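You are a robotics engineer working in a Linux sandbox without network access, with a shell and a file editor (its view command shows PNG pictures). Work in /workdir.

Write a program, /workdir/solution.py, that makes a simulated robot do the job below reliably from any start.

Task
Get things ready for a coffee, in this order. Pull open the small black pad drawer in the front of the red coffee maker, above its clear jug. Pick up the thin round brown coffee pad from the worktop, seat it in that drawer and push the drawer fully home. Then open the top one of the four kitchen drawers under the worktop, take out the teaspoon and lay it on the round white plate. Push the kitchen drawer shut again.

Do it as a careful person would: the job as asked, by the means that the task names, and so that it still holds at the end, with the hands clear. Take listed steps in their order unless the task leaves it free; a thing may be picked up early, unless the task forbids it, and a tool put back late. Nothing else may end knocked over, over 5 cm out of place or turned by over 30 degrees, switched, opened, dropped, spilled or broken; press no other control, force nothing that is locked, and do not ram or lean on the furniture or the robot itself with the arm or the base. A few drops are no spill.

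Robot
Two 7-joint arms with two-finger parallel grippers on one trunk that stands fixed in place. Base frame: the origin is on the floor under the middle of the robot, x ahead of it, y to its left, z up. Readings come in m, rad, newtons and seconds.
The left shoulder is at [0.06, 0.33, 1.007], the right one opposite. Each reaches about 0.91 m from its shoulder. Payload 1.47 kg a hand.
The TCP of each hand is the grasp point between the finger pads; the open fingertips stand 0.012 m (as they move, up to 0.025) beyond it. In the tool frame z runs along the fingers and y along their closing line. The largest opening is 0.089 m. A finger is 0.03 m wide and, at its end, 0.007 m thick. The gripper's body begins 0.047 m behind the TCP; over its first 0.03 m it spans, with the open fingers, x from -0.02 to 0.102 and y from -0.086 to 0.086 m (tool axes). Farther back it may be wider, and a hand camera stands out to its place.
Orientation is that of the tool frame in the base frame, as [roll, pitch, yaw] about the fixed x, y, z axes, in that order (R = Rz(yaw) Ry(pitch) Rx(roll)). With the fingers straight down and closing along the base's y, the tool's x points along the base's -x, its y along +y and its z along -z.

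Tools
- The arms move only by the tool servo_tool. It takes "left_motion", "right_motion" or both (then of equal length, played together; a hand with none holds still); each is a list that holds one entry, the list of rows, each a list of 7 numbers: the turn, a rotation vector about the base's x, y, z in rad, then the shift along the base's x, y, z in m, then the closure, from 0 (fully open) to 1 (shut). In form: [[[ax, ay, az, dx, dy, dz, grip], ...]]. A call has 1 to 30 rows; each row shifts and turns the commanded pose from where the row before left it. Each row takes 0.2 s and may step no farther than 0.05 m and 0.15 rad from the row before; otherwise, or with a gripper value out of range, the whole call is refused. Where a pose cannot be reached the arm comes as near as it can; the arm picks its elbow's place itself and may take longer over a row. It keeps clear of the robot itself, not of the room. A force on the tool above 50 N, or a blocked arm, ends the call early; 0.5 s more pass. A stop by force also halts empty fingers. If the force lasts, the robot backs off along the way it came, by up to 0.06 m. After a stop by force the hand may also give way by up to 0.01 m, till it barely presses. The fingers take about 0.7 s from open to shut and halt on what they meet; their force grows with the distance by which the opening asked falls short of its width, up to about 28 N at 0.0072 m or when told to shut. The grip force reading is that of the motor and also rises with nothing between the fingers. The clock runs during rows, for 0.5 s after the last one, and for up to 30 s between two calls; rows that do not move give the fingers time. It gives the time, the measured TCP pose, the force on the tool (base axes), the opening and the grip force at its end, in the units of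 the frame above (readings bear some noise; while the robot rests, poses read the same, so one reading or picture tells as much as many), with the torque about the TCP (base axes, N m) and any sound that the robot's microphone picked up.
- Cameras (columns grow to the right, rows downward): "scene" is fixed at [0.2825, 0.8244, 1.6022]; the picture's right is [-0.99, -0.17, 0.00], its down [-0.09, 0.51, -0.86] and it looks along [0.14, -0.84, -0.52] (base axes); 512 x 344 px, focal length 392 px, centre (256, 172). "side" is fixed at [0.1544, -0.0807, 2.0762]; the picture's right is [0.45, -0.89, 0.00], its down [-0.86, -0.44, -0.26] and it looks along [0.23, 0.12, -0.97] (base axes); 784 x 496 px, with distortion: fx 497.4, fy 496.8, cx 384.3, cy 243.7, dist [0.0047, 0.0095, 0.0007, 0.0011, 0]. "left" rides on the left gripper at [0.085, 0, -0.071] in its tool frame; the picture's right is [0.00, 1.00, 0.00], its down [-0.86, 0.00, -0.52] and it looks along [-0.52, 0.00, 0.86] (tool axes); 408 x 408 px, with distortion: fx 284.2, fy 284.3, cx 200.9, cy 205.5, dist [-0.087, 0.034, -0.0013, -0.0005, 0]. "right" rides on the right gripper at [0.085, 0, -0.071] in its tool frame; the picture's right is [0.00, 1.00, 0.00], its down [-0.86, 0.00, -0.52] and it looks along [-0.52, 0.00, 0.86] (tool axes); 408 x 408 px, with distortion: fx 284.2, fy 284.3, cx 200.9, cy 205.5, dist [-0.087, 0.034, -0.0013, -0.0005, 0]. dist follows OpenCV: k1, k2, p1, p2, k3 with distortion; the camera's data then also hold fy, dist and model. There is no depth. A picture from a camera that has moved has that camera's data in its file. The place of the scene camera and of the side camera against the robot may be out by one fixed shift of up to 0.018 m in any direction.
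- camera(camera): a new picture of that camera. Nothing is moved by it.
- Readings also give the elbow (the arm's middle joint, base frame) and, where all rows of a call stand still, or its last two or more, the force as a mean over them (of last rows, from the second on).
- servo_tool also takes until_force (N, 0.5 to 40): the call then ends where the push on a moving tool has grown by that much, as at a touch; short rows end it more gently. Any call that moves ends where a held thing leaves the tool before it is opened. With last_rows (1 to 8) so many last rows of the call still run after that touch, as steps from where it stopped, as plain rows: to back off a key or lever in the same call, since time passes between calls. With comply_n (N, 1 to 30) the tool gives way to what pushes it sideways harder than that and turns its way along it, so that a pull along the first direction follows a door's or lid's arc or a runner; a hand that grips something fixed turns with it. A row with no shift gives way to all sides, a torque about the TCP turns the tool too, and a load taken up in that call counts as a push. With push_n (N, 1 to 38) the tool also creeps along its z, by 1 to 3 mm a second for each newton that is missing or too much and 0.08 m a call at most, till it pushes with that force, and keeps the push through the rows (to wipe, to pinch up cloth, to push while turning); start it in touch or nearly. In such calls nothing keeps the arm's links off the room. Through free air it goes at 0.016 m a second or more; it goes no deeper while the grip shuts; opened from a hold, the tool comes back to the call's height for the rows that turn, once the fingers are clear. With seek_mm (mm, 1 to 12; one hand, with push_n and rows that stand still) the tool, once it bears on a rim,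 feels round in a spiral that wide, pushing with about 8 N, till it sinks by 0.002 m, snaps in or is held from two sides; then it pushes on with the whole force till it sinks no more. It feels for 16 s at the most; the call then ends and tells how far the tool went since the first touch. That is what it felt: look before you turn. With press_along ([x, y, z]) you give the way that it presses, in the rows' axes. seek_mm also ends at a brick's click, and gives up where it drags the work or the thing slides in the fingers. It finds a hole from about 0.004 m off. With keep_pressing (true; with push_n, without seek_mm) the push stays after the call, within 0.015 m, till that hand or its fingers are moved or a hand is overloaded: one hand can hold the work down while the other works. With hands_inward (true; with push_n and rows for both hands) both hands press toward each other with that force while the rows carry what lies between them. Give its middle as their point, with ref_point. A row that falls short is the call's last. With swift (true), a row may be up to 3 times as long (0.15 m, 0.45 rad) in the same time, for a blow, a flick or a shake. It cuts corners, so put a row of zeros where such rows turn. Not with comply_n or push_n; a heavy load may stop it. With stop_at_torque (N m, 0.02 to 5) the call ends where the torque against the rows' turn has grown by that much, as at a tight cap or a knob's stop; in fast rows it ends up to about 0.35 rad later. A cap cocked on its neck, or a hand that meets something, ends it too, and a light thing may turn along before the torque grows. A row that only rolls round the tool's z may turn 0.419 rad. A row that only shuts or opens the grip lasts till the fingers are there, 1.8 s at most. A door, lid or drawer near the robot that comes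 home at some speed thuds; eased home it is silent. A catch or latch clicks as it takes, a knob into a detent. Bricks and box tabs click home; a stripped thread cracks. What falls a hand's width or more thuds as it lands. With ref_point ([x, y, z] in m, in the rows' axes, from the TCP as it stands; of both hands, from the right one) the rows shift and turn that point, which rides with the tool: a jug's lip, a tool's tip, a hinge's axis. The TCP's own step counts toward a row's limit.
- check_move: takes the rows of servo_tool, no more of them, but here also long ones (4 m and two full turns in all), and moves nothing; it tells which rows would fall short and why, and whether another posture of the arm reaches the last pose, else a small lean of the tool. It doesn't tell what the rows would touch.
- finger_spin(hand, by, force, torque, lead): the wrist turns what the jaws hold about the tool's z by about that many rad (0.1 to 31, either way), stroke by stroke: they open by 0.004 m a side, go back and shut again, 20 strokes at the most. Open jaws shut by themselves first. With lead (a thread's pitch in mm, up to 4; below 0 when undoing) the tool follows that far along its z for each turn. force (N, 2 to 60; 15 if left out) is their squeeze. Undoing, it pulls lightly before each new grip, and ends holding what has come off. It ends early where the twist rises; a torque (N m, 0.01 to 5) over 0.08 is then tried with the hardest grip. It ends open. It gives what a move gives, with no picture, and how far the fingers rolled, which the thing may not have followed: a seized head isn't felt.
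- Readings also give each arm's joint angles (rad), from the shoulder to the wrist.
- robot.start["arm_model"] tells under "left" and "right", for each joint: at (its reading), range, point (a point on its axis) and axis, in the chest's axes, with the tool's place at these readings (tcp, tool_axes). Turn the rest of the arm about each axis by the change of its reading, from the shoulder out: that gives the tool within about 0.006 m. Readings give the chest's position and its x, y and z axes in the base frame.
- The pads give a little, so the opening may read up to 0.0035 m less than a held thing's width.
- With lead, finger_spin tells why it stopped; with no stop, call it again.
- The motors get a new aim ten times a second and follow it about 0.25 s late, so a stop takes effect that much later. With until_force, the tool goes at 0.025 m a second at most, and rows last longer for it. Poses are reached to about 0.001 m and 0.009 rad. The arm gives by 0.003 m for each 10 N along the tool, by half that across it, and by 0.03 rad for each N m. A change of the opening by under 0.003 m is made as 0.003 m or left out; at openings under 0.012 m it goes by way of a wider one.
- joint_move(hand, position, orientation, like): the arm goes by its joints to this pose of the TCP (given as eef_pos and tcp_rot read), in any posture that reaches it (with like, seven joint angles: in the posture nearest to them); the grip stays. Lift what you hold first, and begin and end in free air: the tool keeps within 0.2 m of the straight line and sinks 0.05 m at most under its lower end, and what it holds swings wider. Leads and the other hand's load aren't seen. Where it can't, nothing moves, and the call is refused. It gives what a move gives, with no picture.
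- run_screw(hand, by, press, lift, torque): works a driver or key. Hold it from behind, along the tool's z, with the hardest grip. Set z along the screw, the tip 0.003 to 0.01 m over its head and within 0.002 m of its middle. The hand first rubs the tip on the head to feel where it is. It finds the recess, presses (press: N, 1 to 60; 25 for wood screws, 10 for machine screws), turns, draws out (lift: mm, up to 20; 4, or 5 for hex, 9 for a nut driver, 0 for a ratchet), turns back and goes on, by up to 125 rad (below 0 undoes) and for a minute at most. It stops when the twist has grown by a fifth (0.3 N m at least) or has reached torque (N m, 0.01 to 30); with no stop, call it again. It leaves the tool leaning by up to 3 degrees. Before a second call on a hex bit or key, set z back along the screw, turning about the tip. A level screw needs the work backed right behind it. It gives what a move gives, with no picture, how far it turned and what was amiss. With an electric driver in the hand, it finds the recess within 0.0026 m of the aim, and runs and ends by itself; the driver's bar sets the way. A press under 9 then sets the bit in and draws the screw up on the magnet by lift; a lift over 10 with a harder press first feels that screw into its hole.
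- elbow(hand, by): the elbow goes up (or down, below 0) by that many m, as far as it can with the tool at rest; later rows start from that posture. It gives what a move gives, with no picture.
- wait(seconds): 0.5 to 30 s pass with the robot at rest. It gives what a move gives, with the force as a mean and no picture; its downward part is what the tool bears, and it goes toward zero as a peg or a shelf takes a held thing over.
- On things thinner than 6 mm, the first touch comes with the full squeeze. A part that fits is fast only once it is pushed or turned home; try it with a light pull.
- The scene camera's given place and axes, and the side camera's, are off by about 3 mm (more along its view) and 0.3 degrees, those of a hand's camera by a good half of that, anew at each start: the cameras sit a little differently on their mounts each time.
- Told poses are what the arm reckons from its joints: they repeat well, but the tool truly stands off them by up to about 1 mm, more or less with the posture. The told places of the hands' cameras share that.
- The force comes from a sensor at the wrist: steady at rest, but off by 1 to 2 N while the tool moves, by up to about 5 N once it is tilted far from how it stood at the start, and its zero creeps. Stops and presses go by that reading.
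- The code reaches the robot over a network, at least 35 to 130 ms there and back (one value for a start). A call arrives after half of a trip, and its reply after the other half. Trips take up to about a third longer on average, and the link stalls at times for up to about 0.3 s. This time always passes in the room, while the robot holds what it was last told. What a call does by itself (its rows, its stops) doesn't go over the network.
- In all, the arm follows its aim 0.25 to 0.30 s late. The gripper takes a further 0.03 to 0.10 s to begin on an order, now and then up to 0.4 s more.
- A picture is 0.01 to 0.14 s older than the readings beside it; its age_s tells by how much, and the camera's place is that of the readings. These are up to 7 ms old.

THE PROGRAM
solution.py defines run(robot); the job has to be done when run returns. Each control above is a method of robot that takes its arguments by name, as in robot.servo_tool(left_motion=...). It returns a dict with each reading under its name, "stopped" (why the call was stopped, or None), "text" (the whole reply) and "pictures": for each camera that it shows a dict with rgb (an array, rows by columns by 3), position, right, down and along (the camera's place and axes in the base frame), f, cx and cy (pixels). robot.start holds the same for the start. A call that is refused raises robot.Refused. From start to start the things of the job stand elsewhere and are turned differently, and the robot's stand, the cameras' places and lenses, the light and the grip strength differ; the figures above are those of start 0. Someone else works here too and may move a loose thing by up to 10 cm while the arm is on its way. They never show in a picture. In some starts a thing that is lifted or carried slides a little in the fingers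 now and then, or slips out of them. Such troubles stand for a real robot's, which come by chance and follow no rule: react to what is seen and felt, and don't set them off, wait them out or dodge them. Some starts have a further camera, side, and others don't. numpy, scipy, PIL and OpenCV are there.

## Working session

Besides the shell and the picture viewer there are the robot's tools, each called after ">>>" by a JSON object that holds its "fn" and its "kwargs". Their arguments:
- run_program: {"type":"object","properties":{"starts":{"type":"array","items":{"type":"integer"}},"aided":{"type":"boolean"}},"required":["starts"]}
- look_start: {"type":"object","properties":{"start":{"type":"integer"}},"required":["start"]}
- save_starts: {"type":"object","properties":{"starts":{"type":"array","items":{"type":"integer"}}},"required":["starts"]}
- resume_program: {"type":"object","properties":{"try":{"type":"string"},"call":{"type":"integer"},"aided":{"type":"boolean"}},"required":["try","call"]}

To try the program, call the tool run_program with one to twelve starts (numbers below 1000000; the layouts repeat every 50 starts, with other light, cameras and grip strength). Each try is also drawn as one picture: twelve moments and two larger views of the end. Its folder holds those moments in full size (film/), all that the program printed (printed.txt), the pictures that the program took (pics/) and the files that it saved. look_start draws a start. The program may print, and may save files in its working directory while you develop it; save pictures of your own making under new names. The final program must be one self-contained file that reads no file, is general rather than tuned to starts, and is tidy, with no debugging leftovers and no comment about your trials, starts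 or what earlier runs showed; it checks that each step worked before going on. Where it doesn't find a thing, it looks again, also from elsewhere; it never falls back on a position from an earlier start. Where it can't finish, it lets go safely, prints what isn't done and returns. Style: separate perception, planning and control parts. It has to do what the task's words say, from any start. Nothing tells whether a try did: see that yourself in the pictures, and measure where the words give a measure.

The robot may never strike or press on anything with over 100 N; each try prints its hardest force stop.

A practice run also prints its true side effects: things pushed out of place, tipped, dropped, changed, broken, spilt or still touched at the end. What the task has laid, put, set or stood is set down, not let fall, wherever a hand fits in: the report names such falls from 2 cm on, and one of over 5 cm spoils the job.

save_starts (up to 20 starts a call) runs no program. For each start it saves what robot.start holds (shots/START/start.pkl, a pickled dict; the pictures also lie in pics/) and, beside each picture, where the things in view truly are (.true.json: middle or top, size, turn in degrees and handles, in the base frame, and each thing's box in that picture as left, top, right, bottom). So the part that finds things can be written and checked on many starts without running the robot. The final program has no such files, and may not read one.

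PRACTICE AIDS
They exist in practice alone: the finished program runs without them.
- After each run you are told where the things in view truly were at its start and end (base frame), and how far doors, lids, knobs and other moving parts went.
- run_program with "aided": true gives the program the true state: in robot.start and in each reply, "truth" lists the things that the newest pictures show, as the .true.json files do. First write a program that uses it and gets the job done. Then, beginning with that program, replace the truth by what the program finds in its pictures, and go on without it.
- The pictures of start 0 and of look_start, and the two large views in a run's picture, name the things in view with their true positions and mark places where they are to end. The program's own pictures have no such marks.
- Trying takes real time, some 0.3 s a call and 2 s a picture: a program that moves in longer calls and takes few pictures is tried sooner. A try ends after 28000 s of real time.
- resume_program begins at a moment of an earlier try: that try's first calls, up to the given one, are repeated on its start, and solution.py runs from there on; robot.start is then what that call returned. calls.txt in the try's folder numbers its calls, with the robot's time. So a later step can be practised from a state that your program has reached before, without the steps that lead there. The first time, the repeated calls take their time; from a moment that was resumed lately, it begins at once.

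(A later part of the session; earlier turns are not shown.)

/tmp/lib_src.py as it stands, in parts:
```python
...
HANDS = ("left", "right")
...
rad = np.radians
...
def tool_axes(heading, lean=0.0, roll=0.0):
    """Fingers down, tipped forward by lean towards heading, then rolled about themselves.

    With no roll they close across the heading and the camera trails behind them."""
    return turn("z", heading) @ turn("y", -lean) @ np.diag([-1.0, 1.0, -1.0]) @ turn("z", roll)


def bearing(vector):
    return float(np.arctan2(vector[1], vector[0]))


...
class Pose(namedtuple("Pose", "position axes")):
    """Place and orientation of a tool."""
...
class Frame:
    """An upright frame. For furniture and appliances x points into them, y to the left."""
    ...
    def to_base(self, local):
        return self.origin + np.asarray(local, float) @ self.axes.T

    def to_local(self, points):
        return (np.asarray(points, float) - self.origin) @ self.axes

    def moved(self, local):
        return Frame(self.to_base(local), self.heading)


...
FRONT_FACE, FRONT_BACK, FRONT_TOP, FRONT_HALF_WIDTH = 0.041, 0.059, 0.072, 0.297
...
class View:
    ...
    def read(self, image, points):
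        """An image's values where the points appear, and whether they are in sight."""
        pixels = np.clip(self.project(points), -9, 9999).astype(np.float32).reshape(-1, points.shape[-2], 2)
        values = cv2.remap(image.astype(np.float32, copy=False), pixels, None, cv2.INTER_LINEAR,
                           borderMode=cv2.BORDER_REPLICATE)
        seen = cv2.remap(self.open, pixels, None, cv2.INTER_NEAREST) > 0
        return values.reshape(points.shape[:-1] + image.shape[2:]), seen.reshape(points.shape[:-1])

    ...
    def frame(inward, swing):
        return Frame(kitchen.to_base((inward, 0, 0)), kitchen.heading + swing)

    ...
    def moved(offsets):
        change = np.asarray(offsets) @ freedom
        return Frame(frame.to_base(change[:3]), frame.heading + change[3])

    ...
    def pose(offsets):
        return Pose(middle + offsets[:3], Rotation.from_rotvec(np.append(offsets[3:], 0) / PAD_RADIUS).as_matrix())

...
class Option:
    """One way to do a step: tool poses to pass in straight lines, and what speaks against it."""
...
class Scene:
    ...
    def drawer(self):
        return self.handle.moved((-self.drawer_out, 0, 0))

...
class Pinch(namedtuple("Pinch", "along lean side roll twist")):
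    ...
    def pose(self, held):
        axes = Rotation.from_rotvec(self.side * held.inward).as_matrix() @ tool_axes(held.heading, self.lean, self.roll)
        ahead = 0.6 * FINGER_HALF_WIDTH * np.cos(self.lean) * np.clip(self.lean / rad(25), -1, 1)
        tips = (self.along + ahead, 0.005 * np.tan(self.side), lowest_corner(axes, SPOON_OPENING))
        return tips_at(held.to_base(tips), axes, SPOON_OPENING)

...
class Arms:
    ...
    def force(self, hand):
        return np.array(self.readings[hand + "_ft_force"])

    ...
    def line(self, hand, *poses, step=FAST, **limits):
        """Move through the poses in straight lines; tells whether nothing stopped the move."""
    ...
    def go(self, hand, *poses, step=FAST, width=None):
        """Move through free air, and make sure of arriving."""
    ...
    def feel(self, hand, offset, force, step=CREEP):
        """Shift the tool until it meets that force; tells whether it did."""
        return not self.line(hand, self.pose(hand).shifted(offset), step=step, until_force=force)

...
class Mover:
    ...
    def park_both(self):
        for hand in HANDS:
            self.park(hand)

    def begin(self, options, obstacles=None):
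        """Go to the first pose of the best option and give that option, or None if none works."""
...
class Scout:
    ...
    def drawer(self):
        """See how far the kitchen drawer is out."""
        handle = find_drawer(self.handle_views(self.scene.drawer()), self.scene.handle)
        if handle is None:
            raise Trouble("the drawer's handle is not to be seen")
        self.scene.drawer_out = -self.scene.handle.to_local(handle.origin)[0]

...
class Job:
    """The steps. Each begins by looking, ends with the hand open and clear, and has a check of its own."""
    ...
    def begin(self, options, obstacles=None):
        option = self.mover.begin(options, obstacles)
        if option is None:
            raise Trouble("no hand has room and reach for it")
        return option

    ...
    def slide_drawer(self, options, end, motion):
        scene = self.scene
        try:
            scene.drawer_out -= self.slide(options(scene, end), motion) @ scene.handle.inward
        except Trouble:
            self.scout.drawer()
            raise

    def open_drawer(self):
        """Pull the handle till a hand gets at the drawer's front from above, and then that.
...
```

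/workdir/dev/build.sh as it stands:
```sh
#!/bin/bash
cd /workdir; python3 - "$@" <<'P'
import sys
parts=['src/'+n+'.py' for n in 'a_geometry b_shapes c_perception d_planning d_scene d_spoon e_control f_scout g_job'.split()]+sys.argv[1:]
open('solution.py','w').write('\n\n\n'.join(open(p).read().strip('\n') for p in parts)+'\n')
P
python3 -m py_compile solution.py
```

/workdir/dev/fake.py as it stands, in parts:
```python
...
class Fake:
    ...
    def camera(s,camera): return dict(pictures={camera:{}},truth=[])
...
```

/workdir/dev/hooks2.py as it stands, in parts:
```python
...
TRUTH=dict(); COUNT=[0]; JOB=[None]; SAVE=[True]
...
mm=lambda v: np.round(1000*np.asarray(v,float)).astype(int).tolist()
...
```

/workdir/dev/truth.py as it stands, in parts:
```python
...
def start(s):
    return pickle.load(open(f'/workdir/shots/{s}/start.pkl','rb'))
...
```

```bash
cd /workdir; cat src/e_control.py src/d_planning.py
```

```text
# ======================================================================================
# Control: moving the arms and reading the sensors
# ======================================================================================

class Arms:
    """The robot's controls, in terms of poses."""
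    FAST, SLOW, CREEP = 0.035, 0.012, 0.002  # length of a row
    STICK = 0.041  # length of the rows at whose reversal steel just stays put in a drawer
    GIVE = 0.00015  # how far the arm springs for each newton

    def __init__(self, robot, chains):
        self.robot, self.chains, self.readings = robot, chains, robot.start
        self.closure = {hand: float(np.clip(1 - self.width(hand) / FULL_OPENING, 0, 1)) for hand in HANDS}

    def pose(self, hand):
        return Pose(np.array(self.readings[hand + "_eef_pos"]),
                    Rotation.from_euler("xyz", self.readings[hand + "_tcp_rot"]).as_matrix())

    def joints(self):
        return {hand: np.array(self.readings[hand + "_joint angles"]) for hand in HANDS}

    def width(self, hand):
        return self.readings[hand + "_width"]

    def force(self, hand):
        return np.array(self.readings[hand + "_ft_force"])

    def view(self, camera):
        return self.seen(camera, self.robot.camera(camera=camera)["pictures"][camera])

    def view_from(self, hand, pose):
        self.go(hand, pose)
        return self.view(hand)

    def seen(self, camera, picture):
        return View(picture, self.pose(camera), self.width(camera)) if camera in HANDS else View(picture)

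    def encoded(self, hand, rows):
        return [[*map(float, twist), *map(float, shift), self.closure[hand]] for twist, shift in rows]

    def reaches(self, hand, poses):
        """Whether the robot's own check finds the poses in reach, one after the other."""
        poses = [self.pose(hand), *poses[:-1][::1 + len(poses) // 30], poses[-1]]
        rows = [here.gap_to(there)[::-1] for here, there in zip(poses, poses[1:])]
        return "fall short" not in self.robot.check_move(**{hand + "_motion": [self.encoded(hand, rows)]})["text"]

    def play(self, hand, rows, **limits):
        """Play rows of (turn, shift); tells whether all of them ran."""
        rows = self.encoded(hand, rows)
        for first in range(0, len(rows), 30):
            try:
                self.readings = self.robot.servo_tool(**{hand + "_motion": [rows[first:first + 30]]}, **limits)
            except self.robot.Refused as refusal:
                raise Trouble(f"the {hand} arm refused a move: {refusal}") from refusal
            if self.readings["stopped"]:
                return False
        return True

    def line(self, hand, *poses, step=FAST, **limits):
        """Move through the poses in straight lines; tells whether nothing stopped the move."""
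        rows, here = [], self.pose(hand)
        for pose in poses:
            shift, twist = here.gap_to(pose)
            count = 1 + int(max(np.linalg.norm(shift) / step, np.linalg.norm(twist) / 0.12))
            rows += [(twist / count, shift / count)] * count
            here = pose
        return self.play(hand, rows, **limits)

    def go(self, hand, *poses, step=FAST, width=None):
        """Move through free air, and make sure of arriving."""
        if width is not None and abs(width - self.width(hand)) > 0.002:
            self.set_width(hand, width)
        for leg in (poses, poses[-1:], poses[-1:]):
            if not self.line(hand, *leg, step=step):
                raise Trouble(f"the {hand} arm was stopped: {self.readings['stopped']}")
            shift, twist = self.pose(hand).gap_to(poses[-1])
            if np.linalg.norm(shift) < 0.003 and np.linalg.norm(twist) < 0.03:
                return
        if np.linalg.norm(shift) > 0.01 or np.linalg.norm(twist) > 0.08:
            raise Trouble(f"the {hand} arm fell short of its aim")

    def feel(self, hand, offset, force, step=CREEP):
        """Shift the tool until it meets that force; tells whether it did."""
        return not self.line(hand, self.pose(hand).shifted(offset), step=step, until_force=force)

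    def drag(self, hand, way):
        """Come down on what lies under the fingers, and slide it along the way under a light push."""
        if not self.feel(hand, -0.065 * UP, 2.5, step=0.003):
            raise Trouble("the fingers found nothing to slide")
        self.line(hand, self.pose(hand), push_n=3, press_along=(-UP).tolist())
        self.line(hand, self.pose(hand).shifted(way), step=0.003, push_n=3, press_along=(-UP).tolist())

    def set_width(self, hand, width):
        """Open or shut the fingers; gives the opening they came to."""
        self.closure[hand] = float(np.clip(1 - width / FULL_OPENING, 0, 1))
        self.play(hand, [(np.zeros(3), np.zeros(3))])
        return self.width(hand)

    def clamp(self, hand):
        """Shut the fingers on something that stands fast, and give way to it; gives its width."""
        before = self.force(hand)
        self.set_width(hand, 0.0)
        self.play(hand, [(np.zeros(3), self.GIVE * (self.force(hand) - before))])
        return self.width(hand)

    def holding(self, hand):
        lost = "left the tool" in (self.readings["stopped"] or "")
        return self.closure[hand] == 1 and self.width(hand) > 0.0012 and not lost

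    def slide(self, hand, way):
        self.line(hand, self.pose(hand).shifted(way), step=0.007)

    def slide_to_touch(self, hand, way):
        """Slide what the hand holds nearly all the way, and on by feel till it touches something."""
        margin = 0.012 * way / np.linalg.norm(way)
        self.slide(hand, way - margin)
        self.feel(hand, 2 * margin, 8, step=0.001)

    def slide_home(self, hand, way, forces):
        """Ease what the hand holds to its stop at the end of the way, with the least of the forces that does it."""
        home, along = self.pose(hand).shifted(way), way / np.linalg.norm(way)
        if np.linalg.norm(way) > 0.02:
            self.line(hand, home.shifted(-0.012 * along), step=0.005, until_force=forces[-1])
        for force in forces:
            felt = not self.line(hand, home.shifted(0.012 * along), step=0.001, until_force=force)
            if (home.position - self.pose(hand).position) @ along < 0.006:
                self.line(hand, self.pose(hand).shifted(0.003 * felt * along), step=0.001)
                return

    def jog(self, hand, way, shift):
        """Rock a drawer to and fro on the way, so that what lies loose in it slides back along the way by the shift.

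        Each stroke starts and ends softly and turns briskly; only the turn makes things slide."""
        start, along = self.pose(hand), way / np.linalg.norm(way)
        strokes = 1 + int(abs(shift) / 0.025)
        row = np.sign(shift) * (self.STICK + 0.77 * abs(shift) / strokes)
        self.slide(hand, way if shift > 0 else 0.05 * way)
        self.play(hand, [(np.zeros(3), share * row * along) for share in (-0.5, -1, 1, 0.5, 0)] * strokes, swift=True)
        self.line(hand, start, step=0.007)

    def travel(self, hand, route):
        """Follow a route of postures in short stages; tells whether the arm kept to it."""
        for goal in route:
            start = self.joints()[hand]
            stages = 1 + int(np.max(np.abs(goal - start) * [1, 1, 1, 1, 0.8, 0.8, 0.4]) / 0.8)
            for posture in np.linspace(start, goal, stages + 1)[1:]:
                tool = self.chains[hand].forward(posture)[0]
                try:
                    self.readings = self.robot.joint_move(
                        hand=hand, position=tool.position.tolist(), like=posture.tolist(),
                        orientation=Rotation.from_matrix(tool.axes).as_euler("xyz").tolist())
                except self.robot.Refused:
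                    return False
                if self.readings["stopped"]:
                    raise Trouble(f"the {hand} arm was stopped on its way: {self.readings['stopped']}")
                if np.abs(self.joints()[hand] - posture).max() > 0.4:
                    return False
        return True


class Mover:
    """Brings one hand at a time to its work, while the other waits at the side."""

    def __init__(self, robot, scene):
        self.scene, self.planner = scene, Planner(robot.start)
        self.arms = Arms(robot, self.planner.chains)
        self.mounts = {hand: self.mount(robot.start["pictures"][hand], self.arms.pose(hand)) for hand in HANDS}
        self.dazzled = {hand for hand in HANDS if washed_out(robot.start["pictures"][hand])}

    @staticmethod
    def mount(picture, tool):
        """The pose of a hand's camera in its tool frame."""
        axes = np.column_stack([picture["right"], picture["down"], picture["along"]])
        return Pose((picture["position"] - tool.position) @ tool.axes, tool.axes.T @ axes)

    def arrive(self, hand, posture):
        """Travel to the posture, by a new route if the arm does not keep to the first."""
        for attempt in range(3):
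            route = self.planner.route(hand, posture, self.arms.width(hand), self.scene.obstacles(travelling=True),
                                       self.arms.joints(), roundabout=attempt > 0)
            if route is None:
                return False
            if self.arms.travel(hand, route):
                return True
        return False

    def park(self, hand):
        if hand in self.planner.parked and np.abs(self.arms.joints()[hand] - self.planner.parked[hand]).max() < 0.1:
            return
        options = parking_options(hand, self.planner.chains[hand].shoulder)
        for _, posture in self.planner.ranked(options, self.scene.obstacles(travelling=True), self.arms.joints())[:8]:
            if self.arrive(hand, posture):
                self.planner.parked[hand] = self.arms.joints()[hand]
                return
        raise Trouble(f"the {hand} arm finds no way to the side")

    def park_both(self):
        for hand in HANDS:
            self.park(hand)

    def begin(self, options, obstacles=None):
        """Go to the first pose of the best option and give that option, or None if none works."""
        ranked = self.planner.ranked(options, obstacles or self.scene.obstacles(), self.arms.joints())
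        for option, posture in ranked[:12]:
            self.park(other_than(option.hand))
            if self.arrive(option.hand, posture) and self.arms.reaches(option.hand, option.poses):
                self.arms.go(option.hand, option.poses[0], width=option.width)
                return option
        return None

    def view(self, target, eyes):
        """A hand camera's view of the target, or None if no hand gets to one of the eyes.

        A camera whose pictures are washed out is the last resort."""
        options = [replace(option, penalty=option.penalty + 20 * (option.hand in self.dazzled))
                   for option in viewing_options(self.mounts, target, eyes, self.scene.kitchen.heading)]
        option = self.begin(options, self.scene.obstacles(travelling=True))
        return self.arms.view(option.hand) if option else None


# ======================================================================================
# Planning: postures and paths that are in reach and keep clear
# ======================================================================================

class Chain:
    """Kinematics of one arm, for many postures at once."""

    def __init__(self, start, hand):
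        model = start["arm_model"][hand]
        chest, axes = np.array(start["chest position"]), np.array(start["chest axes"])
        self.rest = np.array(model["at"])
        self.points = np.array(model["point"]) @ axes + chest
        self.axes = np.array(model["axis"]) @ axes
        self.axes /= np.linalg.norm(self.axes, axis=1, keepdims=True)
        self.tool = Pose(np.array(model["tcp"]) @ axes + chest, (np.array(model["tool_axes"]) @ axes).T)
        self.shoulder = self.points[0]
        self.skew = np.cross(np.eye(3)[None], self.axes[:, None])
        self.low, self.high = np.array(model["range"]).T
        self.high[3], self.low[5], self.high[5] = 2.85, -1.25, 2.7  # folded further, the arm meets itself

    def forward(self, postures):
        """Tool poses, and the points and axes of the joints."""
        angles = (postures - self.rest)[..., None, None]
        turns = np.eye(3) + np.sin(angles) * self.skew + (1 - np.cos(angles)) * (self.skew @ self.skew)
        rotation, shift = np.broadcast_to(np.eye(3), turns.shape[:-3] + (3, 3)), 0.0
        points, axes = [], []
        for joint in range(7):
            points.append(rotation @ self.points[joint] + shift)
            axes.append(rotation @ self.axes[joint])
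            rotation = rotation @ turns[..., joint, :, :]
            shift = points[-1] - rotation @ self.points[joint]
        tool = Pose(rotation @ self.tool.position + shift, rotation @ self.tool.axes)
        return tool, np.stack(points, -2), np.stack(axes, -2)

    def solve(self, goals, postures, rounds):
        """Move the joints by the least amount towards the goals, as the arm's own servo does."""
        for done in range(rounds + 1):
            tool, points, axes = self.forward(postures)
            twist = Rotation.from_matrix(goals.axes @ tool.axes.swapaxes(-1, -2)).as_rotvec()
            error = np.concatenate([goals.position - tool.position, 0.3 * twist], -1)
            if done == rounds:
                return postures, np.linalg.norm(error, axis=-1)
            jacobian = np.concatenate([np.cross(axes, tool.position[:, None] - points), 0.3 * axes], -1)
            gram = jacobian.swapaxes(-1, -2) @ jacobian + 1e-4 * np.eye(6)
            step = (jacobian @ np.linalg.solve(gram, error[..., None]))[..., 0]
            step *= np.minimum(1, 0.4 / (np.abs(step).max(-1, keepdims=True) + 1e-9))
            postures = np.clip(postures + step, self.low, self.high)

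    def seeds(self, target, count, generator):
        """Assorted postures with the elbow high that face the target."""
        seeds = generator.normal([0, -0.1, 0, 1.7, 0, 1.2, 0], [0.6, 0.4, 0.7, 0.4, 0.8, 0.6, 0], (count, 7))
        seeds[:, 0] += bearing(target - self.shoulder) * np.sign(self.axes[0, 2])
        seeds[:, 6] = np.linspace(-2.6, 2.6, count)
        return np.clip(seeds, self.low, self.high)

    def balls(self, postures, width):
        """Middles and radii of balls that cover the hand and the moving links."""
        tool, points, _ = self.forward(postures)
        hand = hand_balls(width)
        shoulder, elbow, wrist = points[..., 0, :], points[..., 3, :], points[..., 5, :]
        links = [wrist, 0.75 * wrist + 0.25 * elbow, 0.5 * (wrist + elbow), 0.25 * wrist + 0.75 * elbow,
                 elbow, 0.7 * elbow + 0.3 * shoulder]
        return (np.concatenate([tool.carry(hand[:, :3]), np.stack(links, -2)], -2),
                np.concatenate([hand[:, 3], [0.085, 0.075, 0.08, 0.09, 0.10, 0.085]]))

    def column(self, radius):
        return Box(Frame(self.shoulder, 0.0), (-radius, -radius, -0.27), (radius, radius, radius - 0.01))


@dataclass
class Option:
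    """One way to do a step: tool poses to pass in straight lines, and what speaks against it."""
    hand: str
    poses: list
    width: float
    penalty: float = 0.0
    notes: dict = field(default_factory=dict)


class Planner:
    """Ranks options, and finds joint routes to their first poses."""
    SEEDS = 9
    COMFORT = 0.03
    LINKS = 6  # the last balls are those of the links, the others the hand's

    def __init__(self, start):
        self.chains = {hand: Chain(start, hand) for hand in HANDS}
        self.generator = np.random.default_rng(0)
        self.parked = {}

    def clearances(self, hand, postures, width, boxes, joints):
        """Free distance of each ball of the arm from the boxes, the stand and the other arm."""
        middles, radii = self.chains[hand].balls(postures, width)
        other = other_than(hand)
        free = distances(middles, [*boxes, *STAND, self.chains[hand].column(0.06), self.chains[other].column(0.095)])
        others, sizes = self.chains[other].balls(joints[other], FULL_OPENING)
        for middle, size in zip(others, sizes):
            if size > 0.03:
                free = np.minimum(free, np.linalg.norm(middles - middle, axis=-1) - size - 0.02)
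        free = np.minimum(free, np.linalg.norm(middles - others[:-self.LINKS].mean(0), axis=-1) - 0.13)
        return free - radii

    def paths(self, options, posture):
        """The ways in which one hand's arm passes smoothly through options: their numbers, and the postures."""
        chain = self.chains[options[0].hand]
        seeds = np.vstack([posture, chain.seeds(options[0].poses[0].position, self.SEEDS, self.generator)])
        which = np.repeat(np.arange(len(options)), len(seeds))
        positions = np.array([[pose.position for pose in option.poses] for option in options])
        axes = np.array([[pose.axes for pose in option.poses] for option in options])
        postures, error = chain.solve(Pose(positions[which, 0], axes[which, 0]), np.tile(seeds, (len(options), 1)), 30)
        which, path = which[error < 5e-4], postures[error < 5e-4, None]
        for leg in range(positions.shape[1] - 1):
            shifts = positions[:, leg + 1] - positions[:, leg]
            twists = Rotation.from_matrix(axes[:, leg + 1] @ axes[:, leg].swapaxes(-1, -2)).as_rotvec()
            steps = 1 + int(np.max([np.linalg.norm(shifts, axis=1) / 0.025, np.linalg.norm(twists, axis=1) / 0.1]))
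            for share in np.linspace(0, 1, steps + 1)[1:]:
                if not len(which):
                    break
                goals = Pose((positions[:, leg] + share * shifts)[which],
                             (Rotation.from_rotvec(share * twists).as_matrix() @ axes[:, leg])[which])
                postures, error = chain.solve(goals, path[:, -1], 3)
                smooth = (error < 1e-3) & (np.abs(postures - path[:, -1]).max(1) < 0.35)
                which, path = which[smooth], np.concatenate([path, postures[:, None]], 1)[smooth]
        return which, path

    def rate(self, options, boxes, joints):
        """(cost, option, first posture) for every workable posture of one hand's options."""
        hand, chain = options[0].hand, self.chains[options[0].hand]
        which, path = self.paths(options, joints[hand])
        if not len(which):
            return []
        slack = np.minimum(path - chain.low, chain.high - path).min(1)
        free = self.clearances(hand, path, options[0].width, boxes, joints).min(1)
        travel = np.abs(path[:, 0] - joints[hand]) @ [1, 1, 0.7, 0.7, 0.4, 0.4, 0.25]
        tightness = np.square(np.maximum(0, 1 - free / self.COMFORT))
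        cost = (3.0 * tightness[:, :-self.LINKS].max(1) + 3.0 * tightness[:, -self.LINKS:].sum(1)
                + 3.0 * np.square(np.maximum(0, 1 - slack / 0.4)).sum(1)
                + 3.0 * np.square(np.maximum(0, 1 - path[:, :, 3].min(1) / 0.9))
                + 0.25 * travel + 0.2 * np.abs(path[:, :, 2]).max(1))
        workable = (slack.min(1) > 0.08) & (free.min(1) > 0.002) & (path[:, :, 3].min(1) > 0.45)
        return [(cost[i] + options[which[i]].penalty, options[which[i]], path[i, 0]) for i in np.flatnonzero(workable)]

    def route(self, hand, goal, width, boxes, joints, roundabout=False):
        """Postures that lead to the goal posture on a clear way, or None."""
        chain, start = self.chains[hand], joints[hand]
        wanted = np.minimum(self.clearances(hand, np.array([start, goal]), width, boxes, joints).min(0) - 0.005, 0.035)

        def clear(starts, goals):
            shares = np.linspace(0, 1, 25)[:, None, None]
            free = self.clearances(hand, starts + shares * (goals - starts), width, boxes, joints)
            return (free >= wanted).all(axis=(0, 2))

        if not roundabout and clear(start[None], goal[None])[0]:
            return [goal]
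        for spread in (0.25, 0.5, 0.9)[roundabout:]:
            shares = self.generator.uniform(0, 1, (150, 7))
            vias = start + shares * (goal - start) + self.generator.normal(0, spread, (150, 7))
            vias = np.clip(vias, chain.low + 0.2, chain.high - 0.2)
            vias = vias[clear(start[None], vias)]
            vias = vias[clear(vias, goal[None])]
            if len(vias):
                lengths = np.linalg.norm(vias - start, axis=1) + np.linalg.norm(vias - goal, axis=1)
                return [vias[np.argmin(lengths)], goal]
        return None

    def ranked(self, options, boxes, joints):
        """(option, first posture) for all that works, the best first. An idle arm counts as parked."""
        rated = []
        for hand, count in sorted({(option.hand, len(option.poses)) for option in options}):
            alike = [option for option in options if (option.hand, len(option.poses)) == (hand, count)]
            rated += self.rate(alike, boxes, {**joints, **self.parked, hand: joints[hand]})
        return [entry[1:] for entry in sorted(rated, key=lambda entry: entry[0])]

    def holds(self, sketches, joints, count):
        """The holds of the best sketches that are in reach, each once."""
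        return list(dict.fromkeys(option.notes["hold"] for option, _ in self.ranked(sketches, [], joints)))[:count]
```

```bash
cd /workdir/dev; cat hooks2.py; echo ------; cat resume.py; echo ------; cat truth.py; echo -----; cat lib.py | head -40; echo ----; cat ../src/f_scout.py
```

```text
# ---- development hooks
import pickle, time, sys, traceback
def wrapped(angle): return (angle + np.pi) % (2 * np.pi) - np.pi
TRUTH=dict(); COUNT=[0]; JOB=[None]; SAVE=[True]
def log(*a):
    with open('log.txt','a') as f: print(*a,file=f)
def _caller():
    f=sys._getframe(2); names=[]
    while f and len(names)<12:
        names.append(f.f_code.co_name); f=f.f_back
    for n in names:
        if n not in('view','look','confirm','<listcomp>','seek','view_from','places','_w','<lambda>','<genexpr>'): return n.replace('_','')
    return 'x'
def _view(self,camera):
    rep=self.robot.camera(camera=camera); p=rep['pictures'][camera]
    for x in rep.get('truth',[]): TRUTH[x['name']]=x
    COUNT[0]+=1
    v=self.seen(camera,p); q=dict(p); q['rgb']=cv2.imencode('.png',p['rgb'])[1]; name='%02d_%s.pkl'%(COUNT[0],_caller())
    pickle.dump((q,list(TRUTH.values()),{k:v for k,v in self.readings.items() if k not in('pictures','arm_model','text','truth')},camera,[x['name'] for x in rep.get('truth',[])]),open(name,'wb'))
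    log('   view',name,camera); return v
Arms.view=_view
def _wrap(cls,name,after):
    f=getattr(cls,name)
    def _w(self,*a,**k):
        try: r=f(self,*a,**k)
        except Trouble as e:
            log('  !',name,e); raise
        try: after(self,r,*a,**k)
        except Exception as e: log('  (hook',name,repr(e),')')
        return r
    setattr(cls,name,_w)
mm=lambda v: np.round(1000*np.asarray(v,float)).astype(int).tolist()
def _play(self,r,hand,rows,**k):
    l=self.readings; who=sys._getframe(2).f_code.co_name
    fr=sys._getframe(2)
    while fr.f_code.co_name in ("line","_iline","_w"): fr=fr.f_back
    who=fr.f_code.co_name
    if who=='go' and not l['stopped']: return
    snd=[x for x in l.get('text','').split('\n') if any(w in x.lower() for w in('sound','heard','click','thud'))]
    st=l['stopped'] or ''
    log('    ',who,hand[0],'t',l['t'],'p',mm(l[hand+'_eef_pos']),'F',l[hand+'_ft_force'],'w',l[hand+'_width'],'FELT' if 'as much as was asked' in st else st[:110],*snd)
_wrap(Arms,'play',_play)
def _true_maker():
    b=TRUTH['coffee maker pad drawer']; return Frame(np.array(b['handles'][0]),bearing(-np.array(b['axis']))).moved((0.073+b['now'],0,-0.185)),b['now']
def _maker(self,r):
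    m,now=_true_maker(); s=self.scene
    log('  MAKER err',mm(m.to_local(s.maker.origin)),round(np.degrees(wrapped(s.maker.heading-m.heading)),1),'out',mm(s.basket_out),'true',mm(now),'pad',None if r is None else mm(s.basket().to_local(r)), 'truepad',mm(m.moved((-now,0,BASKET_FLOOR)).to_local(TRUTH['coffee pad']['centre'])),TRUTH['coffee pad']['tilt'])
_wrap(Scout,'maker',_maker); _wrap(Scout,'basket',_maker)
_wrap(Scout,'pad',lambda s,r: log('  PAD err',mm(r[0]-TRUTH['coffee pad']['centre']),'at',mm(s.scene.kitchen.to_local(r[0]))))
_wrap(Scout,'pad_ahead',lambda s,r,*a: log('  PADAHEAD err',None if r is None else mm(r-TRUTH['coffee pad']['centre'])))
_wrap(Scout,'plate',lambda s,r: log('  PLATE err',mm(s.scene.plate-TRUTH['plate 2h']['top']),r and mm(r.origin-s.scene.plate)))
_wrap(Scout,'plate_below',lambda s,r,*a: log('  PLATEBELOW err',mm(r-TRUTH['plate 2h']['top']),TRUTH['teaspoon']['tilt']))
def _handle(self,r):
    d=TRUTH['top cooker side unit drawer']; h=Frame(np.array(d['handles'][0]),bearing(-np.array(d['axis']))); s=self.scene
    log('  HANDLE err',mm(h.to_local(s.drawer().origin)),round(np.degrees(wrapped(s.handle.heading-h.heading)),1),'out',mm(s.drawer_out),'true',mm(d['now']),'room',mm(s.drawer_room()))
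_wrap(Scout,'handle',_handle); _wrap(Scout,'drawer',_handle)
def spoon_text(sc):
    t=TRUTH['teaspoon']; return f"spoon {mm(sc.handle.to_local(t['centre']))} yaw {round(np.degrees(wrapped(rad(t['yaw'])-sc.handle.heading)))} tilt {t['tilt']}"
def _spoon(self,r,*a):
    t=TRUTH['teaspoon']; T=Frame(np.array(t['centre']),rad(t['yaw']))
    log('  SPOON err',None if r is None else (mm(T.to_local(r.origin)),round(np.degrees(wrapped(r.heading-T.heading)))),spoon_text(self.scene),'out',mm(self.scene.drawer_out))
_wrap(Scout,'spoon_near',_spoon)
def _begin(self,o,options,*a):
    if o is None: log('  NOPLAN',sys._getframe(2).f_code.co_name,len(options))
    elif o.width==PAD_OPENING: log('  PLAN',o.hand,'pad',round(o.penalty,2))
    elif 'hold' in o.notes: log('  PLAN',o.hand,type(o.notes['hold']).__name__,np.round(o.notes['hold'],3).tolist(),round(float(o.penalty),2),'free',mm(hand_clearance(stacked(o.notes['way']),hand_balls(SPOON_OPENING),self.scene.obstacles()).min()),'cpu',round(time.process_time()-T0[0]))
_wrap(Mover,'begin',_begin)
_wrap(Job,'slide_pad',lambda s,r,pad,goal: log('  SLIDEPAD',mm(s.scene.kitchen.to_local(pad)),mm(goal-pad)))
_find_spoon=find_spoon
def find_spoon(views,support,spans,screens,least):
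    m=max([(match_spoon(v,support,spans,screens) or (0,))[0] for v in views]); log('    score',round(float(m),2),'least',least)
    return _find_spoon(views,support,spans,screens,least)
_wrap(Job,'jog_spoon',lambda s,r,shift: log('  JOG',mm(shift),'out',mm(s.scene.drawer_out)))
_achieve=Job.achieve; T0=[0]
def _a(self,step):
    n=[0]
    def act():
        n[0]+=1; log('STEP',step.words,n[0],'t',self.arms.readings['t']); step.act()
    def check():
        r=step.check(); log('CHECK',r); return r
    return _achieve(self,Step(step.words,act,check,step.attempts))
Job.achieve=_a
_print=print
def run(robot):
    T0[0]=time.process_time(); TRUTH.clear()
    for x in robot.start.get('truth',[]): TRUTH[x['name']]=x
    job=JOB[0]=Job(robot); undone=job.carry_out(); log('END',undone,'cpu',round(time.process_time()-T0[0]))
    print('undone',undone)
def _propped(self,r):
    t=TRUTH['coffee pad']; log('  PROPPED',r and (mm(r[0].position-t['centre']),round(np.degrees(np.arccos(r[0].axes[2,2])))),'true',mm(self.scene.kitchen.to_local(t['centre'])),'tilt',t['tilt'])
_wrap(Scout,'propped_pad',_propped)
------
def resumed(robot):
    """A Job at the moment of resuming, with the true scene."""
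    import os; sys.path.insert(0,'/workdir/dev'); import truth as TR
    n=int(os.getcwd().split('start')[1].split('_')[0]); now=dict(robot.start); st=TR.start(n); T0[0]=time.process_time()
    TRUTH.clear(); TRUTH.update(TR.truth(n)); d=TRUTH['top cooker side unit drawer']; yaw=bearing(-np.array(d['axis'])); H=Frame(np.array(d['handles'][0]),yaw)
    robot.start=st; job=Job(robot); job.arms.readings=now; sc=job.scene
    job.arms.closure={h:float(np.clip(1-job.arms.width(h)/FULL_OPENING,0,1)) for h in HANDS}
    sc.kitchen=H.moved((0.002,0,0.114)); sc.handle=H; sc.maker=Frame(np.array(TRUTH['coffee maker pad drawer']['handles'][0]),yaw).moved((0.073,0,-0.185))
    for c in ('scene',)+HANDS: job.arms.view(c)
    sc.drawer_out=TRUTH['top cooker side unit drawer']['now']; sc.basket_out=TRUTH['coffee maker pad drawer']['now']
    return job
------
import pickle, json, glob
import numpy as np
def truth(s):
    th={}
    for f in glob.glob(f'/workdir/shots/{s}/pics/*.true.json'):
        for t in json.load(open(f))['things']:
            th[t['name']]=t
    return th
def start(s):
    return pickle.load(open(f'/workdir/shots/{s}/start.pkl','rb'))
def frame(th):
    d=th['top cooker side unit drawer']
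    v=np.array(d['centre'][:2])-np.array(d['handles'][0][:2])
    a=-np.array(d['axis'][:2]); yaw=np.arctan2(a[1],a[0])
    return np.array(d['handles'][0][:2]),yaw
if __name__=='__main__':
  for s in range(40):
    th=truth(s); d=start(s)
    o,yaw=frame(th)
    R=np.array([[np.cos(yaw),np.sin(yaw)],[-np.sin(yaw),np.cos(yaw)]])
    f=lambda p:np.round(R@(np.array(p[:2])-o),3)
    print(s,'yaw',round(np.degrees(yaw)),'H',o,'robot',f([0,0]),'cm',f(th['coffee maker pad drawer']['handles'][0]),th['coffee maker pad drawer']['axis'][:2],'pad',f(th['coffee pad']['centre']),'plate',f(th['plate 2h']['top']) if 'plate 2h' in th else None,'dish',f(th['coffee pad dish']['centre']) if 'coffee pad dish' in th else None,'side' in d['pictures'], d['pictures']['left']['f'], d['pictures']['left']['rgb'].shape[:2], d['chest position'][2])
-----
import sys,types,glob
sys.path.insert(0,'/workdir/dev')
_src=''.join(open(f).read() for f in sorted(glob.glob('/workdir/src/[abc]_*'))+['/workdir/src/d_planning.py','/workdir/src/d_scene.py','/workdir/src/d_spoon.py']+sorted(glob.glob('/workdir/src/[e-z]_*')))
open('/tmp/lib_src.py','w').write(_src)
exec(compile(_src,'/tmp/lib_src.py','exec'))
def wrapped(angle): return (angle + np.pi) % (2 * np.pi) - np.pi
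----


# ======================================================================================
# Looking: where to point the cameras, and what to conclude from their pictures
# ======================================================================================

def around(reach):
    return [(-reach, reach)] * 2


class Scout:
    """Finds things roughly in wide views and then exactly from near, and keeps the scene up to date."""
    WORKTOP = (0.0, 0.45), (-0.9, 0.9)
    NEARBY = around(0.12)  # a loose thing may have been moved meanwhile
    HINT, SURE = 0.11, 0.21  # scores of a match with the spoon's shape

    def __init__(self, mover, pictures):
        self.mover, self.arms, self.scene = mover, mover.arms, mover.scene
        self.fixed = [camera for camera in pictures if camera not in HANDS]
        self.wide = [self.arms.seen(camera, pictures[camera]) for camera in (*HANDS, *self.fixed)]
        self.last_seen = {}

    def look(self, frame, target, *eyes):
        view = self.mover.view(frame.to_base(target), frame.to_base(eyes))
        if view is None:
            raise Trouble("no hand gets to where its camera has to look from")
        return view

    def surveys(self):
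        """Sets of wide views: those at hand, and then new ones from other places along the worktop."""
        yield self.wide
        kitchen = self.scene.kitchen
        for places in ((-0.2, 0.2), (0.45, 0.0, -0.45)):
            self.mover.park_both()
            views = [self.arms.view(camera) for camera in self.fixed]
            for y in np.add(places, kitchen.to_local(BASE.origin)[1]):
                eyes = kitchen.to_base([(-0.22, y, 0.4), (-0.28, y, 0.33)])
                views.append(self.mover.view(kitchen.to_base((0.08, y, 0)), eyes))
            self.wide = [view for view in views[::-1] if view]
            yield self.wide

    def seek(self, name, spot, confirm):
        """Try where a thing was last seen, then the places that spot(views) gives, till confirm(place) finds it."""
        def places():
            yield self.last_seen.get(name)
            for views in self.surveys():
                yield from spot(views)

        for place in places():
            with suppress(Trouble):
                if place is not None and (found := confirm(place)) is not None:
                    self.last_seen[name] = found
                    return found
        raise Trouble(f"the {name} is nowhere to be seen")

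    def worktop(self):
        """Find the worktop's edge from where the hands start. It has to leave room for the robot's stand."""
        for tilt, shift in ((0, -0.06), (-25, 0.06), (50, -0.06)):
            pairs = []
            for hand in HANDS:
                position, axes = self.arms.pose(hand)
                first = Pose(position, turn("y", rad(tilt)) @ axes)
                pairs.append([self.arms.view_from(hand, pose) for pose in (first, first.shifted((shift, 0, 0)))])
            kitchen = find_worktop(pairs)
            if kitchen and kitchen.to_local(block(STAND[0].low, STAND[0].high, 0.0))[:, 0].max() < 0.06:
                self.scene.kitchen = refine_edge([view for pair in pairs for view in pair], kitchen)
                return self.mover.park_both()
        raise Trouble("the worktop is nowhere to be seen")

    def maker(self):
        """Find the coffee maker, and how far its basket is out."""
        def confirm(maker):
            self.scene.maker = maker
            views = [self.look(maker, (-0.05, -0.02, 0.13), (-0.36, y, 0.34), (-0.42, y, 0.3)) for y in (-0.08, 0.08)]
            maker = find_maker(views, kitchen)
            maker = maker and refine_maker(views, maker)
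            basket = maker and find_basket(views[-1], maker)
            if basket:
                self.scene.maker, self.scene.basket_out = maker, -maker.to_local(basket.origin)[0]
                self.scene.kitchen = kitchen.moved(kitchen.to_local(maker.origin) * UP)
                return maker
            return None

        kitchen = self.scene.kitchen
        self.seek("coffee maker", lambda views: [find_maker(views, kitchen)], confirm)

    def basket(self):
        """Look into the basket from near; gives where the pad lies in or on it, or None."""
        for aside in (0.0, 0.06):
            maker = self.scene.maker
            eyes = (-0.245, aside, 0.38), (-0.3, aside, 0.36), (-0.36, aside, 0.34)
            view = self.look(maker, (-0.1, 0, BASKET_FLOOR), *eyes)
            if basket := find_basket(view, maker):
                x, y, _ = maker.to_local(basket.origin)
                self.scene.maker, self.scene.basket_out = maker.moved((0, y, 0)), -x
                inside = view.within(basket.to_base(block(*BASKET_BOWL, 0.0)))
                return find_pad(inside, basket.moved(BASKET_FLOOR * UP), around(0.03), 0.25)
            self.maker()
        raise Trouble("the pad drawer is not to be seen")

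    def on_worktop(self, point):
        return Frame(np.append(point[:2], self.scene.kitchen.origin[2]), self.scene.kitchen.heading)

    def pad(self):
        """The point under the pad, and points on the rims of the things round it."""
        def spot(wide):
            return (find_pad(view, kitchen, self.WORKTOP, 0.55) for view in wide)

        def confirm(point):
            place = self.on_worktop(point)
            eyes = clear_eyes(place, place.to_base(PAD_BODY), self.scene.screens(place.origin))
            views.append(self.look(place, (0, 0, 0), *eyes))
            return find_pad(views[-1], place, self.NEARBY, 0.45)

        views, kitchen = [], self.scene.kitchen
        pad = self.seek("coffee pad", spot, confirm)
        return pad, find_rims(views[-1], kitchen, pad + PAD_BODY, self.scene.basket_boxes())

    def propped_pad(self):
        """The pad's pose and the rims round it if it leans or lies on something near where it was; else None."""
        place = self.on_worktop(self.last_seen["coffee pad"])
        eyes = partial(clear_eyes, place, place.to_base(PAD_BODY), self.scene.screens(place.origin))
        with suppress(Trouble):
            views = [self.look(place, (0, 0, 0), *eyes(side * np.array([60, 85, 35]))) for side in (1, -1)]
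            pad = find_fallen_pad(views, place, self.NEARBY)
            if pad and place.to_local(body := pad.carry(CENTRED_PAD))[:, 2].max() > PAD_THICKNESS + 0.014:
                return pad, find_rims(views[0], self.scene.kitchen, body, self.scene.basket_boxes())
        return None

    def pad_ahead(self, hand, pad):
        """The pad's place as the hand that is about to take it sees it, if it can; or None."""
        if hand in self.mover.dazzled:
            return pad
        return find_pad(self.arms.view(hand), self.on_worktop(pad), self.NEARBY, 0.4)

    def plate(self):
        """Find the plate; gives the spoon's frame if that lies on it."""
        def spot(wide):
            return (find_plate(view, self.scene.kitchen, self.WORKTOP, 0.55) for view in wide)

        def confirm(place):
            views.append(self.look(self.on_worktop(place), (0, 0, 0), (-0.12, 0, 0.29), (-0.22, 0, 0.3)))
            return find_plate(views[-1], self.on_worktop(place), self.NEARBY, 0.5)

        views = []
        plate = self.on_worktop(self.seek("plate", spot, confirm)).moved(PLATE_FLOOR * UP)
        self.scene.plate = plate.origin
        inside = views[-1].within(plate.to_base(PLATE_BODY * (0.95, 0.95, 1)))
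        return find_spoon([inside], plate, around(0.15), [], self.SURE)

    def plate_below(self, hand):
        """The plate's middle as the hand over it sees it, or else as a fixed camera does."""
        for camera in (hand, *self.fixed):
            middle = find_plate(self.arms.view(camera), self.on_worktop(self.scene.plate), self.NEARBY, 0.4)
            if middle is not None:
                return middle + PLATE_FLOOR * UP
        raise Trouble("the plate is no longer where it was")

    def handle_views(self, handle):
        return [self.look(handle, (0, 0, 0), (-0.12, 0, 0.28), (-0.16, 0, 0.28)),
                self.look(handle, (0, 0, -0.02), (-0.2, 0, 0.1), (-0.2, 0, 0.15), (-0.13, 0, 0.15))]

    def handle(self):
        """Find the handle of the top drawer, which is shut."""
        self.scene.handle = self.seek("top drawer", lambda views: [find_handle(views, self.scene.kitchen)],
                                      lambda handle: refine_handle(self.handle_views(handle), handle))
        self.scene.kitchen = self.scene.handle.moved((0.002, 0, BAR_DEPTH))

    def drawer(self):
        """See how far the kitchen drawer is out."""
        handle = find_drawer(self.handle_views(self.scene.drawer()), self.scene.handle)
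        if handle is None:
            raise Trouble("the drawer's handle is not to be seen")
        self.scene.drawer_out = -self.scene.handle.to_local(handle.origin)[0]

    def spoon_near(self, spoon, least):
        """The spoon's frame from a near view that would show all of it if it lay there, or None."""
        place, screens = Frame(spoon.origin, self.scene.kitchen.heading), self.scene.screens(spoon.origin)
        with suppress(Trouble):
            view = self.look(place, (0, 0, 0), *clear_eyes(place, spoon.to_base(SPOON_OUTLINE), screens))
            return find_spoon([view], place, self.scene.spans(place.origin, 0.15), screens, least)
        return None

    def glimpses(self, expected):
        """Frames at which the spoon may lie: where it is expected, on the drawer's floor, and near the plate."""
        scene = self.scene
        yield expected
        floor = scene.handle.moved(TRAY_FLOOR * UP)
        front = max(-0.27, TRAY_FRONT - scene.drawer_out)
        for middle, height in ((front / 2 + 0.02, 0.337), (0.12, 0.2)):
            with suppress(Trouble):
                views = [self.look(floor, (middle, y, 0), (front, y, height), (front + 0.05, y, height))
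                         for y in (-0.11, 0.11)]
                yield find_spoon(views, floor, scene.spans(floor.origin, 1.0), scene.screens(floor.origin), self.HINT)
        for aside in (0.12, -0.12) if expected else ():
            y = scene.kitchen.to_local(scene.plate)[1] + aside
            yield self.spoon_near(scene.kitchen.moved((0.1, y, 0)), self.HINT)

    def spoon(self, expected):
        """The spoon's frame, or None."""
        for place in filter(None, self.glimpses(expected)):
            spoon = self.spoon_near(place, self.SURE)
            if spoon and np.linalg.norm(spoon.origin - place.origin) > 0.04:
                spoon = self.spoon_near(spoon, self.SURE)
            if spoon:
                return spoon
        return None
```

```bash
cd /workdir; cat > dev/probe.py <<'P'
def true_job(robot):
    for x in robot.start.get('truth',[]): TRUTH[x['name']]=x
    job=Job(robot); sc=job.scene
    d=TRUTH['top cooker side unit drawer']; yaw=bearing(-np.array(d['axis'])); H=Frame(np.array(d['handles'][0]),yaw)
    sc.kitchen=H.moved((0.002,0,0.114)); sc.handle=H; sc.maker=Frame(np.array(TRUTH['coffee maker pad drawer']['handles'][0]),yaw).moved((0.073,0,-0.185))
    job.mover.park_both(); return job
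def touch(A,h,frame,way,force=2.0):
    f0=A.force(h); t0=np.array(A.readings[h+'_wrist_torque'])
    felt=A.feel(h,frame.axes@np.array(way,float),force,step=0.001)
    f=A.force(h)-f0; t=np.array(A.readings[h+'_wrist_torque'])-t0; P=A.pose(h)
    r=np.cross(f,t)/max(f@f,1e-6)
    return felt,frame.to_local(P.position),f@frame.axes,r@P.axes
def run(robot):
    job=true_job(robot); sc=job.scene; A=job.arms; M=job.mover; K=sc.kitchen; H=sc.handle
    axes=tool_axes(K.heading)
    y=-0.2
    os=[Option(h,[Pose(K.to_base((-0.09,y,0.08)),axes),Pose(K.to_base((-0.09,y,-0.2)),axes)],0.016) for h in HANDS]
    o=M.begin(os,[]); h=o.hand; print(h)
    for z in (0.0,-0.03,-0.055,-0.065,-0.075,-0.082,-0.09,-0.1,-0.115,-0.13,-0.145,-0.16,-0.175):
        A.go(h,Pose(K.to_base((-0.075,y,z)),axes),step=0.02)
        felt,p,f,r=touch(A,h,K,(0.07,0,0))
        print('edge z',mm(z),felt,np.round(1000*p,1),np.round(f,1),mm(r))
        A.go(h,Pose(K.to_base((-0.075,y,z)),axes),step=0.02)
    A.go(h,o.poses[0])
    job.open_drawer(); robot.camera(camera='scene')
    for x in robot.camera(camera='scene')['truth']: TRUTH[x['name']]=x
    print('out',sc.drawer_out,TRUTH['top cooker side unit drawer']['now']); sc.drawer_out=TRUTH['top cooker side unit drawer']['now']
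    F=sc.drawer().moved((FRONT_BACK,0,FRONT_TOP)); y=0.0
    os=[Option(h,[Pose(F.to_base((0.03,y,0.05)),axes),Pose(F.to_base((0.03,y,-0.09)),axes)],0.016) for h in HANDS]
    o=M.begin(os,[]); h=o.hand; print(h)
    for x in (0.022,0.026,0.029,0.032,0.035,0.038,0.042,0.046,0.05,0.054,0.058,0.062,0.07,0.085):
        A.go(h,Pose(F.to_base((x,y,-0.03)),axes),step=0.02)
        felt,p,f,r=touch(A,h,F,(0,0,-0.054))
        print('notch x',mm(x),felt,np.round(1000*p,1),np.round(f,1),mm(r))
        A.go(h,Pose(F.to_base((x,y,-0.03)),axes),step=0.02)
    for x in robot.camera(camera='scene')['truth']: TRUTH[x['name']]=x
    print('out',TRUTH['top cooker side unit drawer']['now'])
    A.go(h,o.poses[0])
P
dev/build.sh dev/hooks2.py dev/probe.py
```

```text
(no output)
```

>>> {"fn": "run_program", "kwargs": {"starts": [0], "aided": true}}

```text
start 0: the program crashed; ended at 198 s after 81 calls; force stops 0; side effects: none; picture: runs/053_start0/film.png
truly, at the start (base frame, m): coffee maker pad drawer middle [0.764, -0.05, 1.09], slid to -0.0 (shut 0.0, open 0.115); coffee pad middle [0.543, 0.052, 0.915], turned 78.0 degrees; coffee basket top [0.775, -0.05, 1.083], turned -90.0 degrees; top cooker side unit drawer middle [0.725, 0.143, 0.778], slid to 0.0 (shut 0.0, open 0.475); plate 2h top [0.577, -0.176, 0.915], turned 1.0 degrees
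truly, at the end (base frame, m): coffee maker pad drawer middle [0.764, -0.05, 1.09], slid to -0.0 (shut 0.0, open 0.115); coffee pad middle [0.543, 0.052, 0.915], turned 78.0 degrees; coffee basket top [0.775, -0.05, 1.083], turned -90.0 degrees; top cooker side unit drawer middle [0.375, 0.143, 0.778], slid to 0.3495 (shut 0.0, open 0.475); teaspoon middle [0.427, 0.024, 0.767], turned -64.0 degrees; plate 2h top [0.577, -0.176, 0.915], turned 1.0 degrees; coffee pad dish middle [0.6, 0.2, 0.922], turned -90.0 degrees
truly, parts that move: coffee maker pad drawer slides from 0 (shut) to 115 (open) mm: -0 at the start, -0 to -0 on the way, -0 at the end; top cooker side unit drawer slides from 0 (shut) to 475 (open) mm: 0 at the start, 0 to 349.5 on the way, 349.5 at the end; egg boiler switch turns from -10 (shut) to 10 (open) degrees: -10 at the start, -10 to -10 on the way, -10 at the end; coffee maker switch turns from -10 (shut) to 10 (open) degrees: -10 at the start, -10 to -10 on the way, -10 at the end; second cooker side unit drawer slides from 0 (shut) to 475 (open) mm: 0 at the start, 0 to 0 on the way, 0 at the end; middle cooker side unit cupboard door turns from 0 (shut) to 94 (open) degrees: 0 at the start, 0 to 0 on the way, 0 at the end; third cooker side unit drawer slides from 0 (shut) to 475 (open) mm: 0 at the start, 0 to 0 on the way, 0 at the end; toaster browning dial turns from 0 (shut) to 250 (open) degrees: 100 at the start, 100 to 100 on the way, 100 at the end
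right
edge z 0 True [ -16.7 -199.6   -0.6] [-0.3  0.   0. ] [0, 33, 0]
edge z -30 True [ -17.4 -200.8  -29.5] [-0.5  0.1 -0.3] [17, 0, -29]
edge z -55 True [ -22.5 -200.6  -54.9] [-0.6 -0.2 -0.1] [15, 3, -83]
edge z -65 True [ -24.3 -200.2  -64.9] [-0.4  0.   0.1] [-29, -30, -118]
edge z -75 True [ -26.  -200.7  -75.5] [ 0.1  0.2 -0.3] [-43, 43, -43]
edge z -82 True [ -56.9 -200.2  -82.3] [-0.7 -0.4  0.2] [-23, 2, -84]
edge z -90 True [ -56.6 -200.   -90.1] [-0.2 -0.3  0.3] [-55, 50, -86]
edge z -100 True [ -56.2 -199.1  -99.8] [-0.8 -0.6 -0.1] [9, -5, -109]
edge z -115 True [ -56.8 -199.7 -114.4] [ 0.  -0.4 -0.1] [6, -30, -118]
edge z -130 True [ -56.7 -200.2 -130.7] [-0.2 -0.2  0.1] [-11, -11, 0]
edge z -145 True [ -57.  -199.6 -145.3] [-0.7 -0.2 -0.1] [6, -27, -95]
edge z -160 True [ -39.3 -200.4 -160.3] [-0.7 -0.6 -0.3] [19, -48, -140]
edge z -175 True [ -38.6 -199.8 -175.7] [-0.8 -0.3  0. ] [-9, -21, -178]
out 0.35019999999999996 0.3495
Traceback (most recent call last):
  File "solution.py", line 2206, in run
    o=M.begin(os,[]); h=o.hand; print(h)
                        ^^^^^^
AttributeError: 'NoneType' object has no attribute 'hand'
```

```bash
cd /workdir; python3 - <<'P'
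s=open('dev/probe.py').read()
head=s[:s.index('def run(robot):')]
open('dev/probe.py','w').write(head)
open('dev/p2.py','w').write('''
def now(robot):
    for x in robot.camera(camera='scene')['truth']: TRUTH[x['name']]=x
    return TRUTH['top cooker side unit drawer']['now']
def run(robot):
    job=true_job(robot); sc=job.scene; A=job.arms; M=job.mover; K=sc.kitchen; H=sc.handle
    axes=tool_axes(K.heading)
    job.slide_drawer(handle_options,0.185,A.slide); sc.drawer_out=now(robot); print('out',sc.drawer_out)
    F=sc.drawer().moved((FRONT_BACK,0,FRONT_TOP))
    os=[Option(h,[Pose(F.to_base((0.03,y,0.05)),axes),Pose(F.to_base((0.03,y,-0.09)),axes)],0.016,0,dict(y=y)) for h in HANDS for y in (-0.15,0,0.1)]
    o=M.begin(os,[]); h=o.hand; y=o.notes['y']; print(h,y)
    for x in (0.022,0.026,0.029,0.032,0.035,0.038,0.042,0.046,0.05,0.054,0.058,0.062):
        A.go(h,Pose(F.to_base((x,y,-0.03)),axes),step=0.02)
        felt,p,f,r=touch(A,h,F,(0,0,-0.054))
        print('notch x',mm(x),felt,np.round(1000*p,1),np.round(f,1))
        A.go(h,Pose(F.to_base((x,y,-0.03)),axes),step=0.02)
    print('out',now(robot))
    for lean in (15,25):
      ax=tool_axes(K.heading,rad(lean))
      for z in (-0.065,-0.075,-0.083):
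        x=0.048+np.tan(rad(lean))*(-z)
        A.go(h,Pose(F.to_base((0.048,y,0.0)),ax),Pose(F.to_base((x-0.01,y,z+0.03)),ax),step=0.01)
        if not A.line(h,Pose(F.to_base((x,y,z)),ax),step=0.002,until_force=2): print('met',np.round(1000*F.to_local(A.pose(h).position),1))
        else:
            felt,p,f,r=touch(A,h,F,(-0.03,0,0),1.5)
            print('lean',lean,'z',mm(z),felt,np.round(1000*p,1),'front edge in tool',np.round(1000*(F.to_base((0,y,0))-A.pose(h).position)@A.pose(h).axes,1),'out',now(robot))
        A.go(h,Pose(F.to_base((x-0.01,y,z+0.03)),ax),Pose(F.to_base((0.048,y,0.0)),ax),step=0.01)
    A.go(h,o.poses[0])
''')
P
dev/build.sh dev/hooks2.py dev/probe.py dev/p2.py
```

```text
(no output)
```

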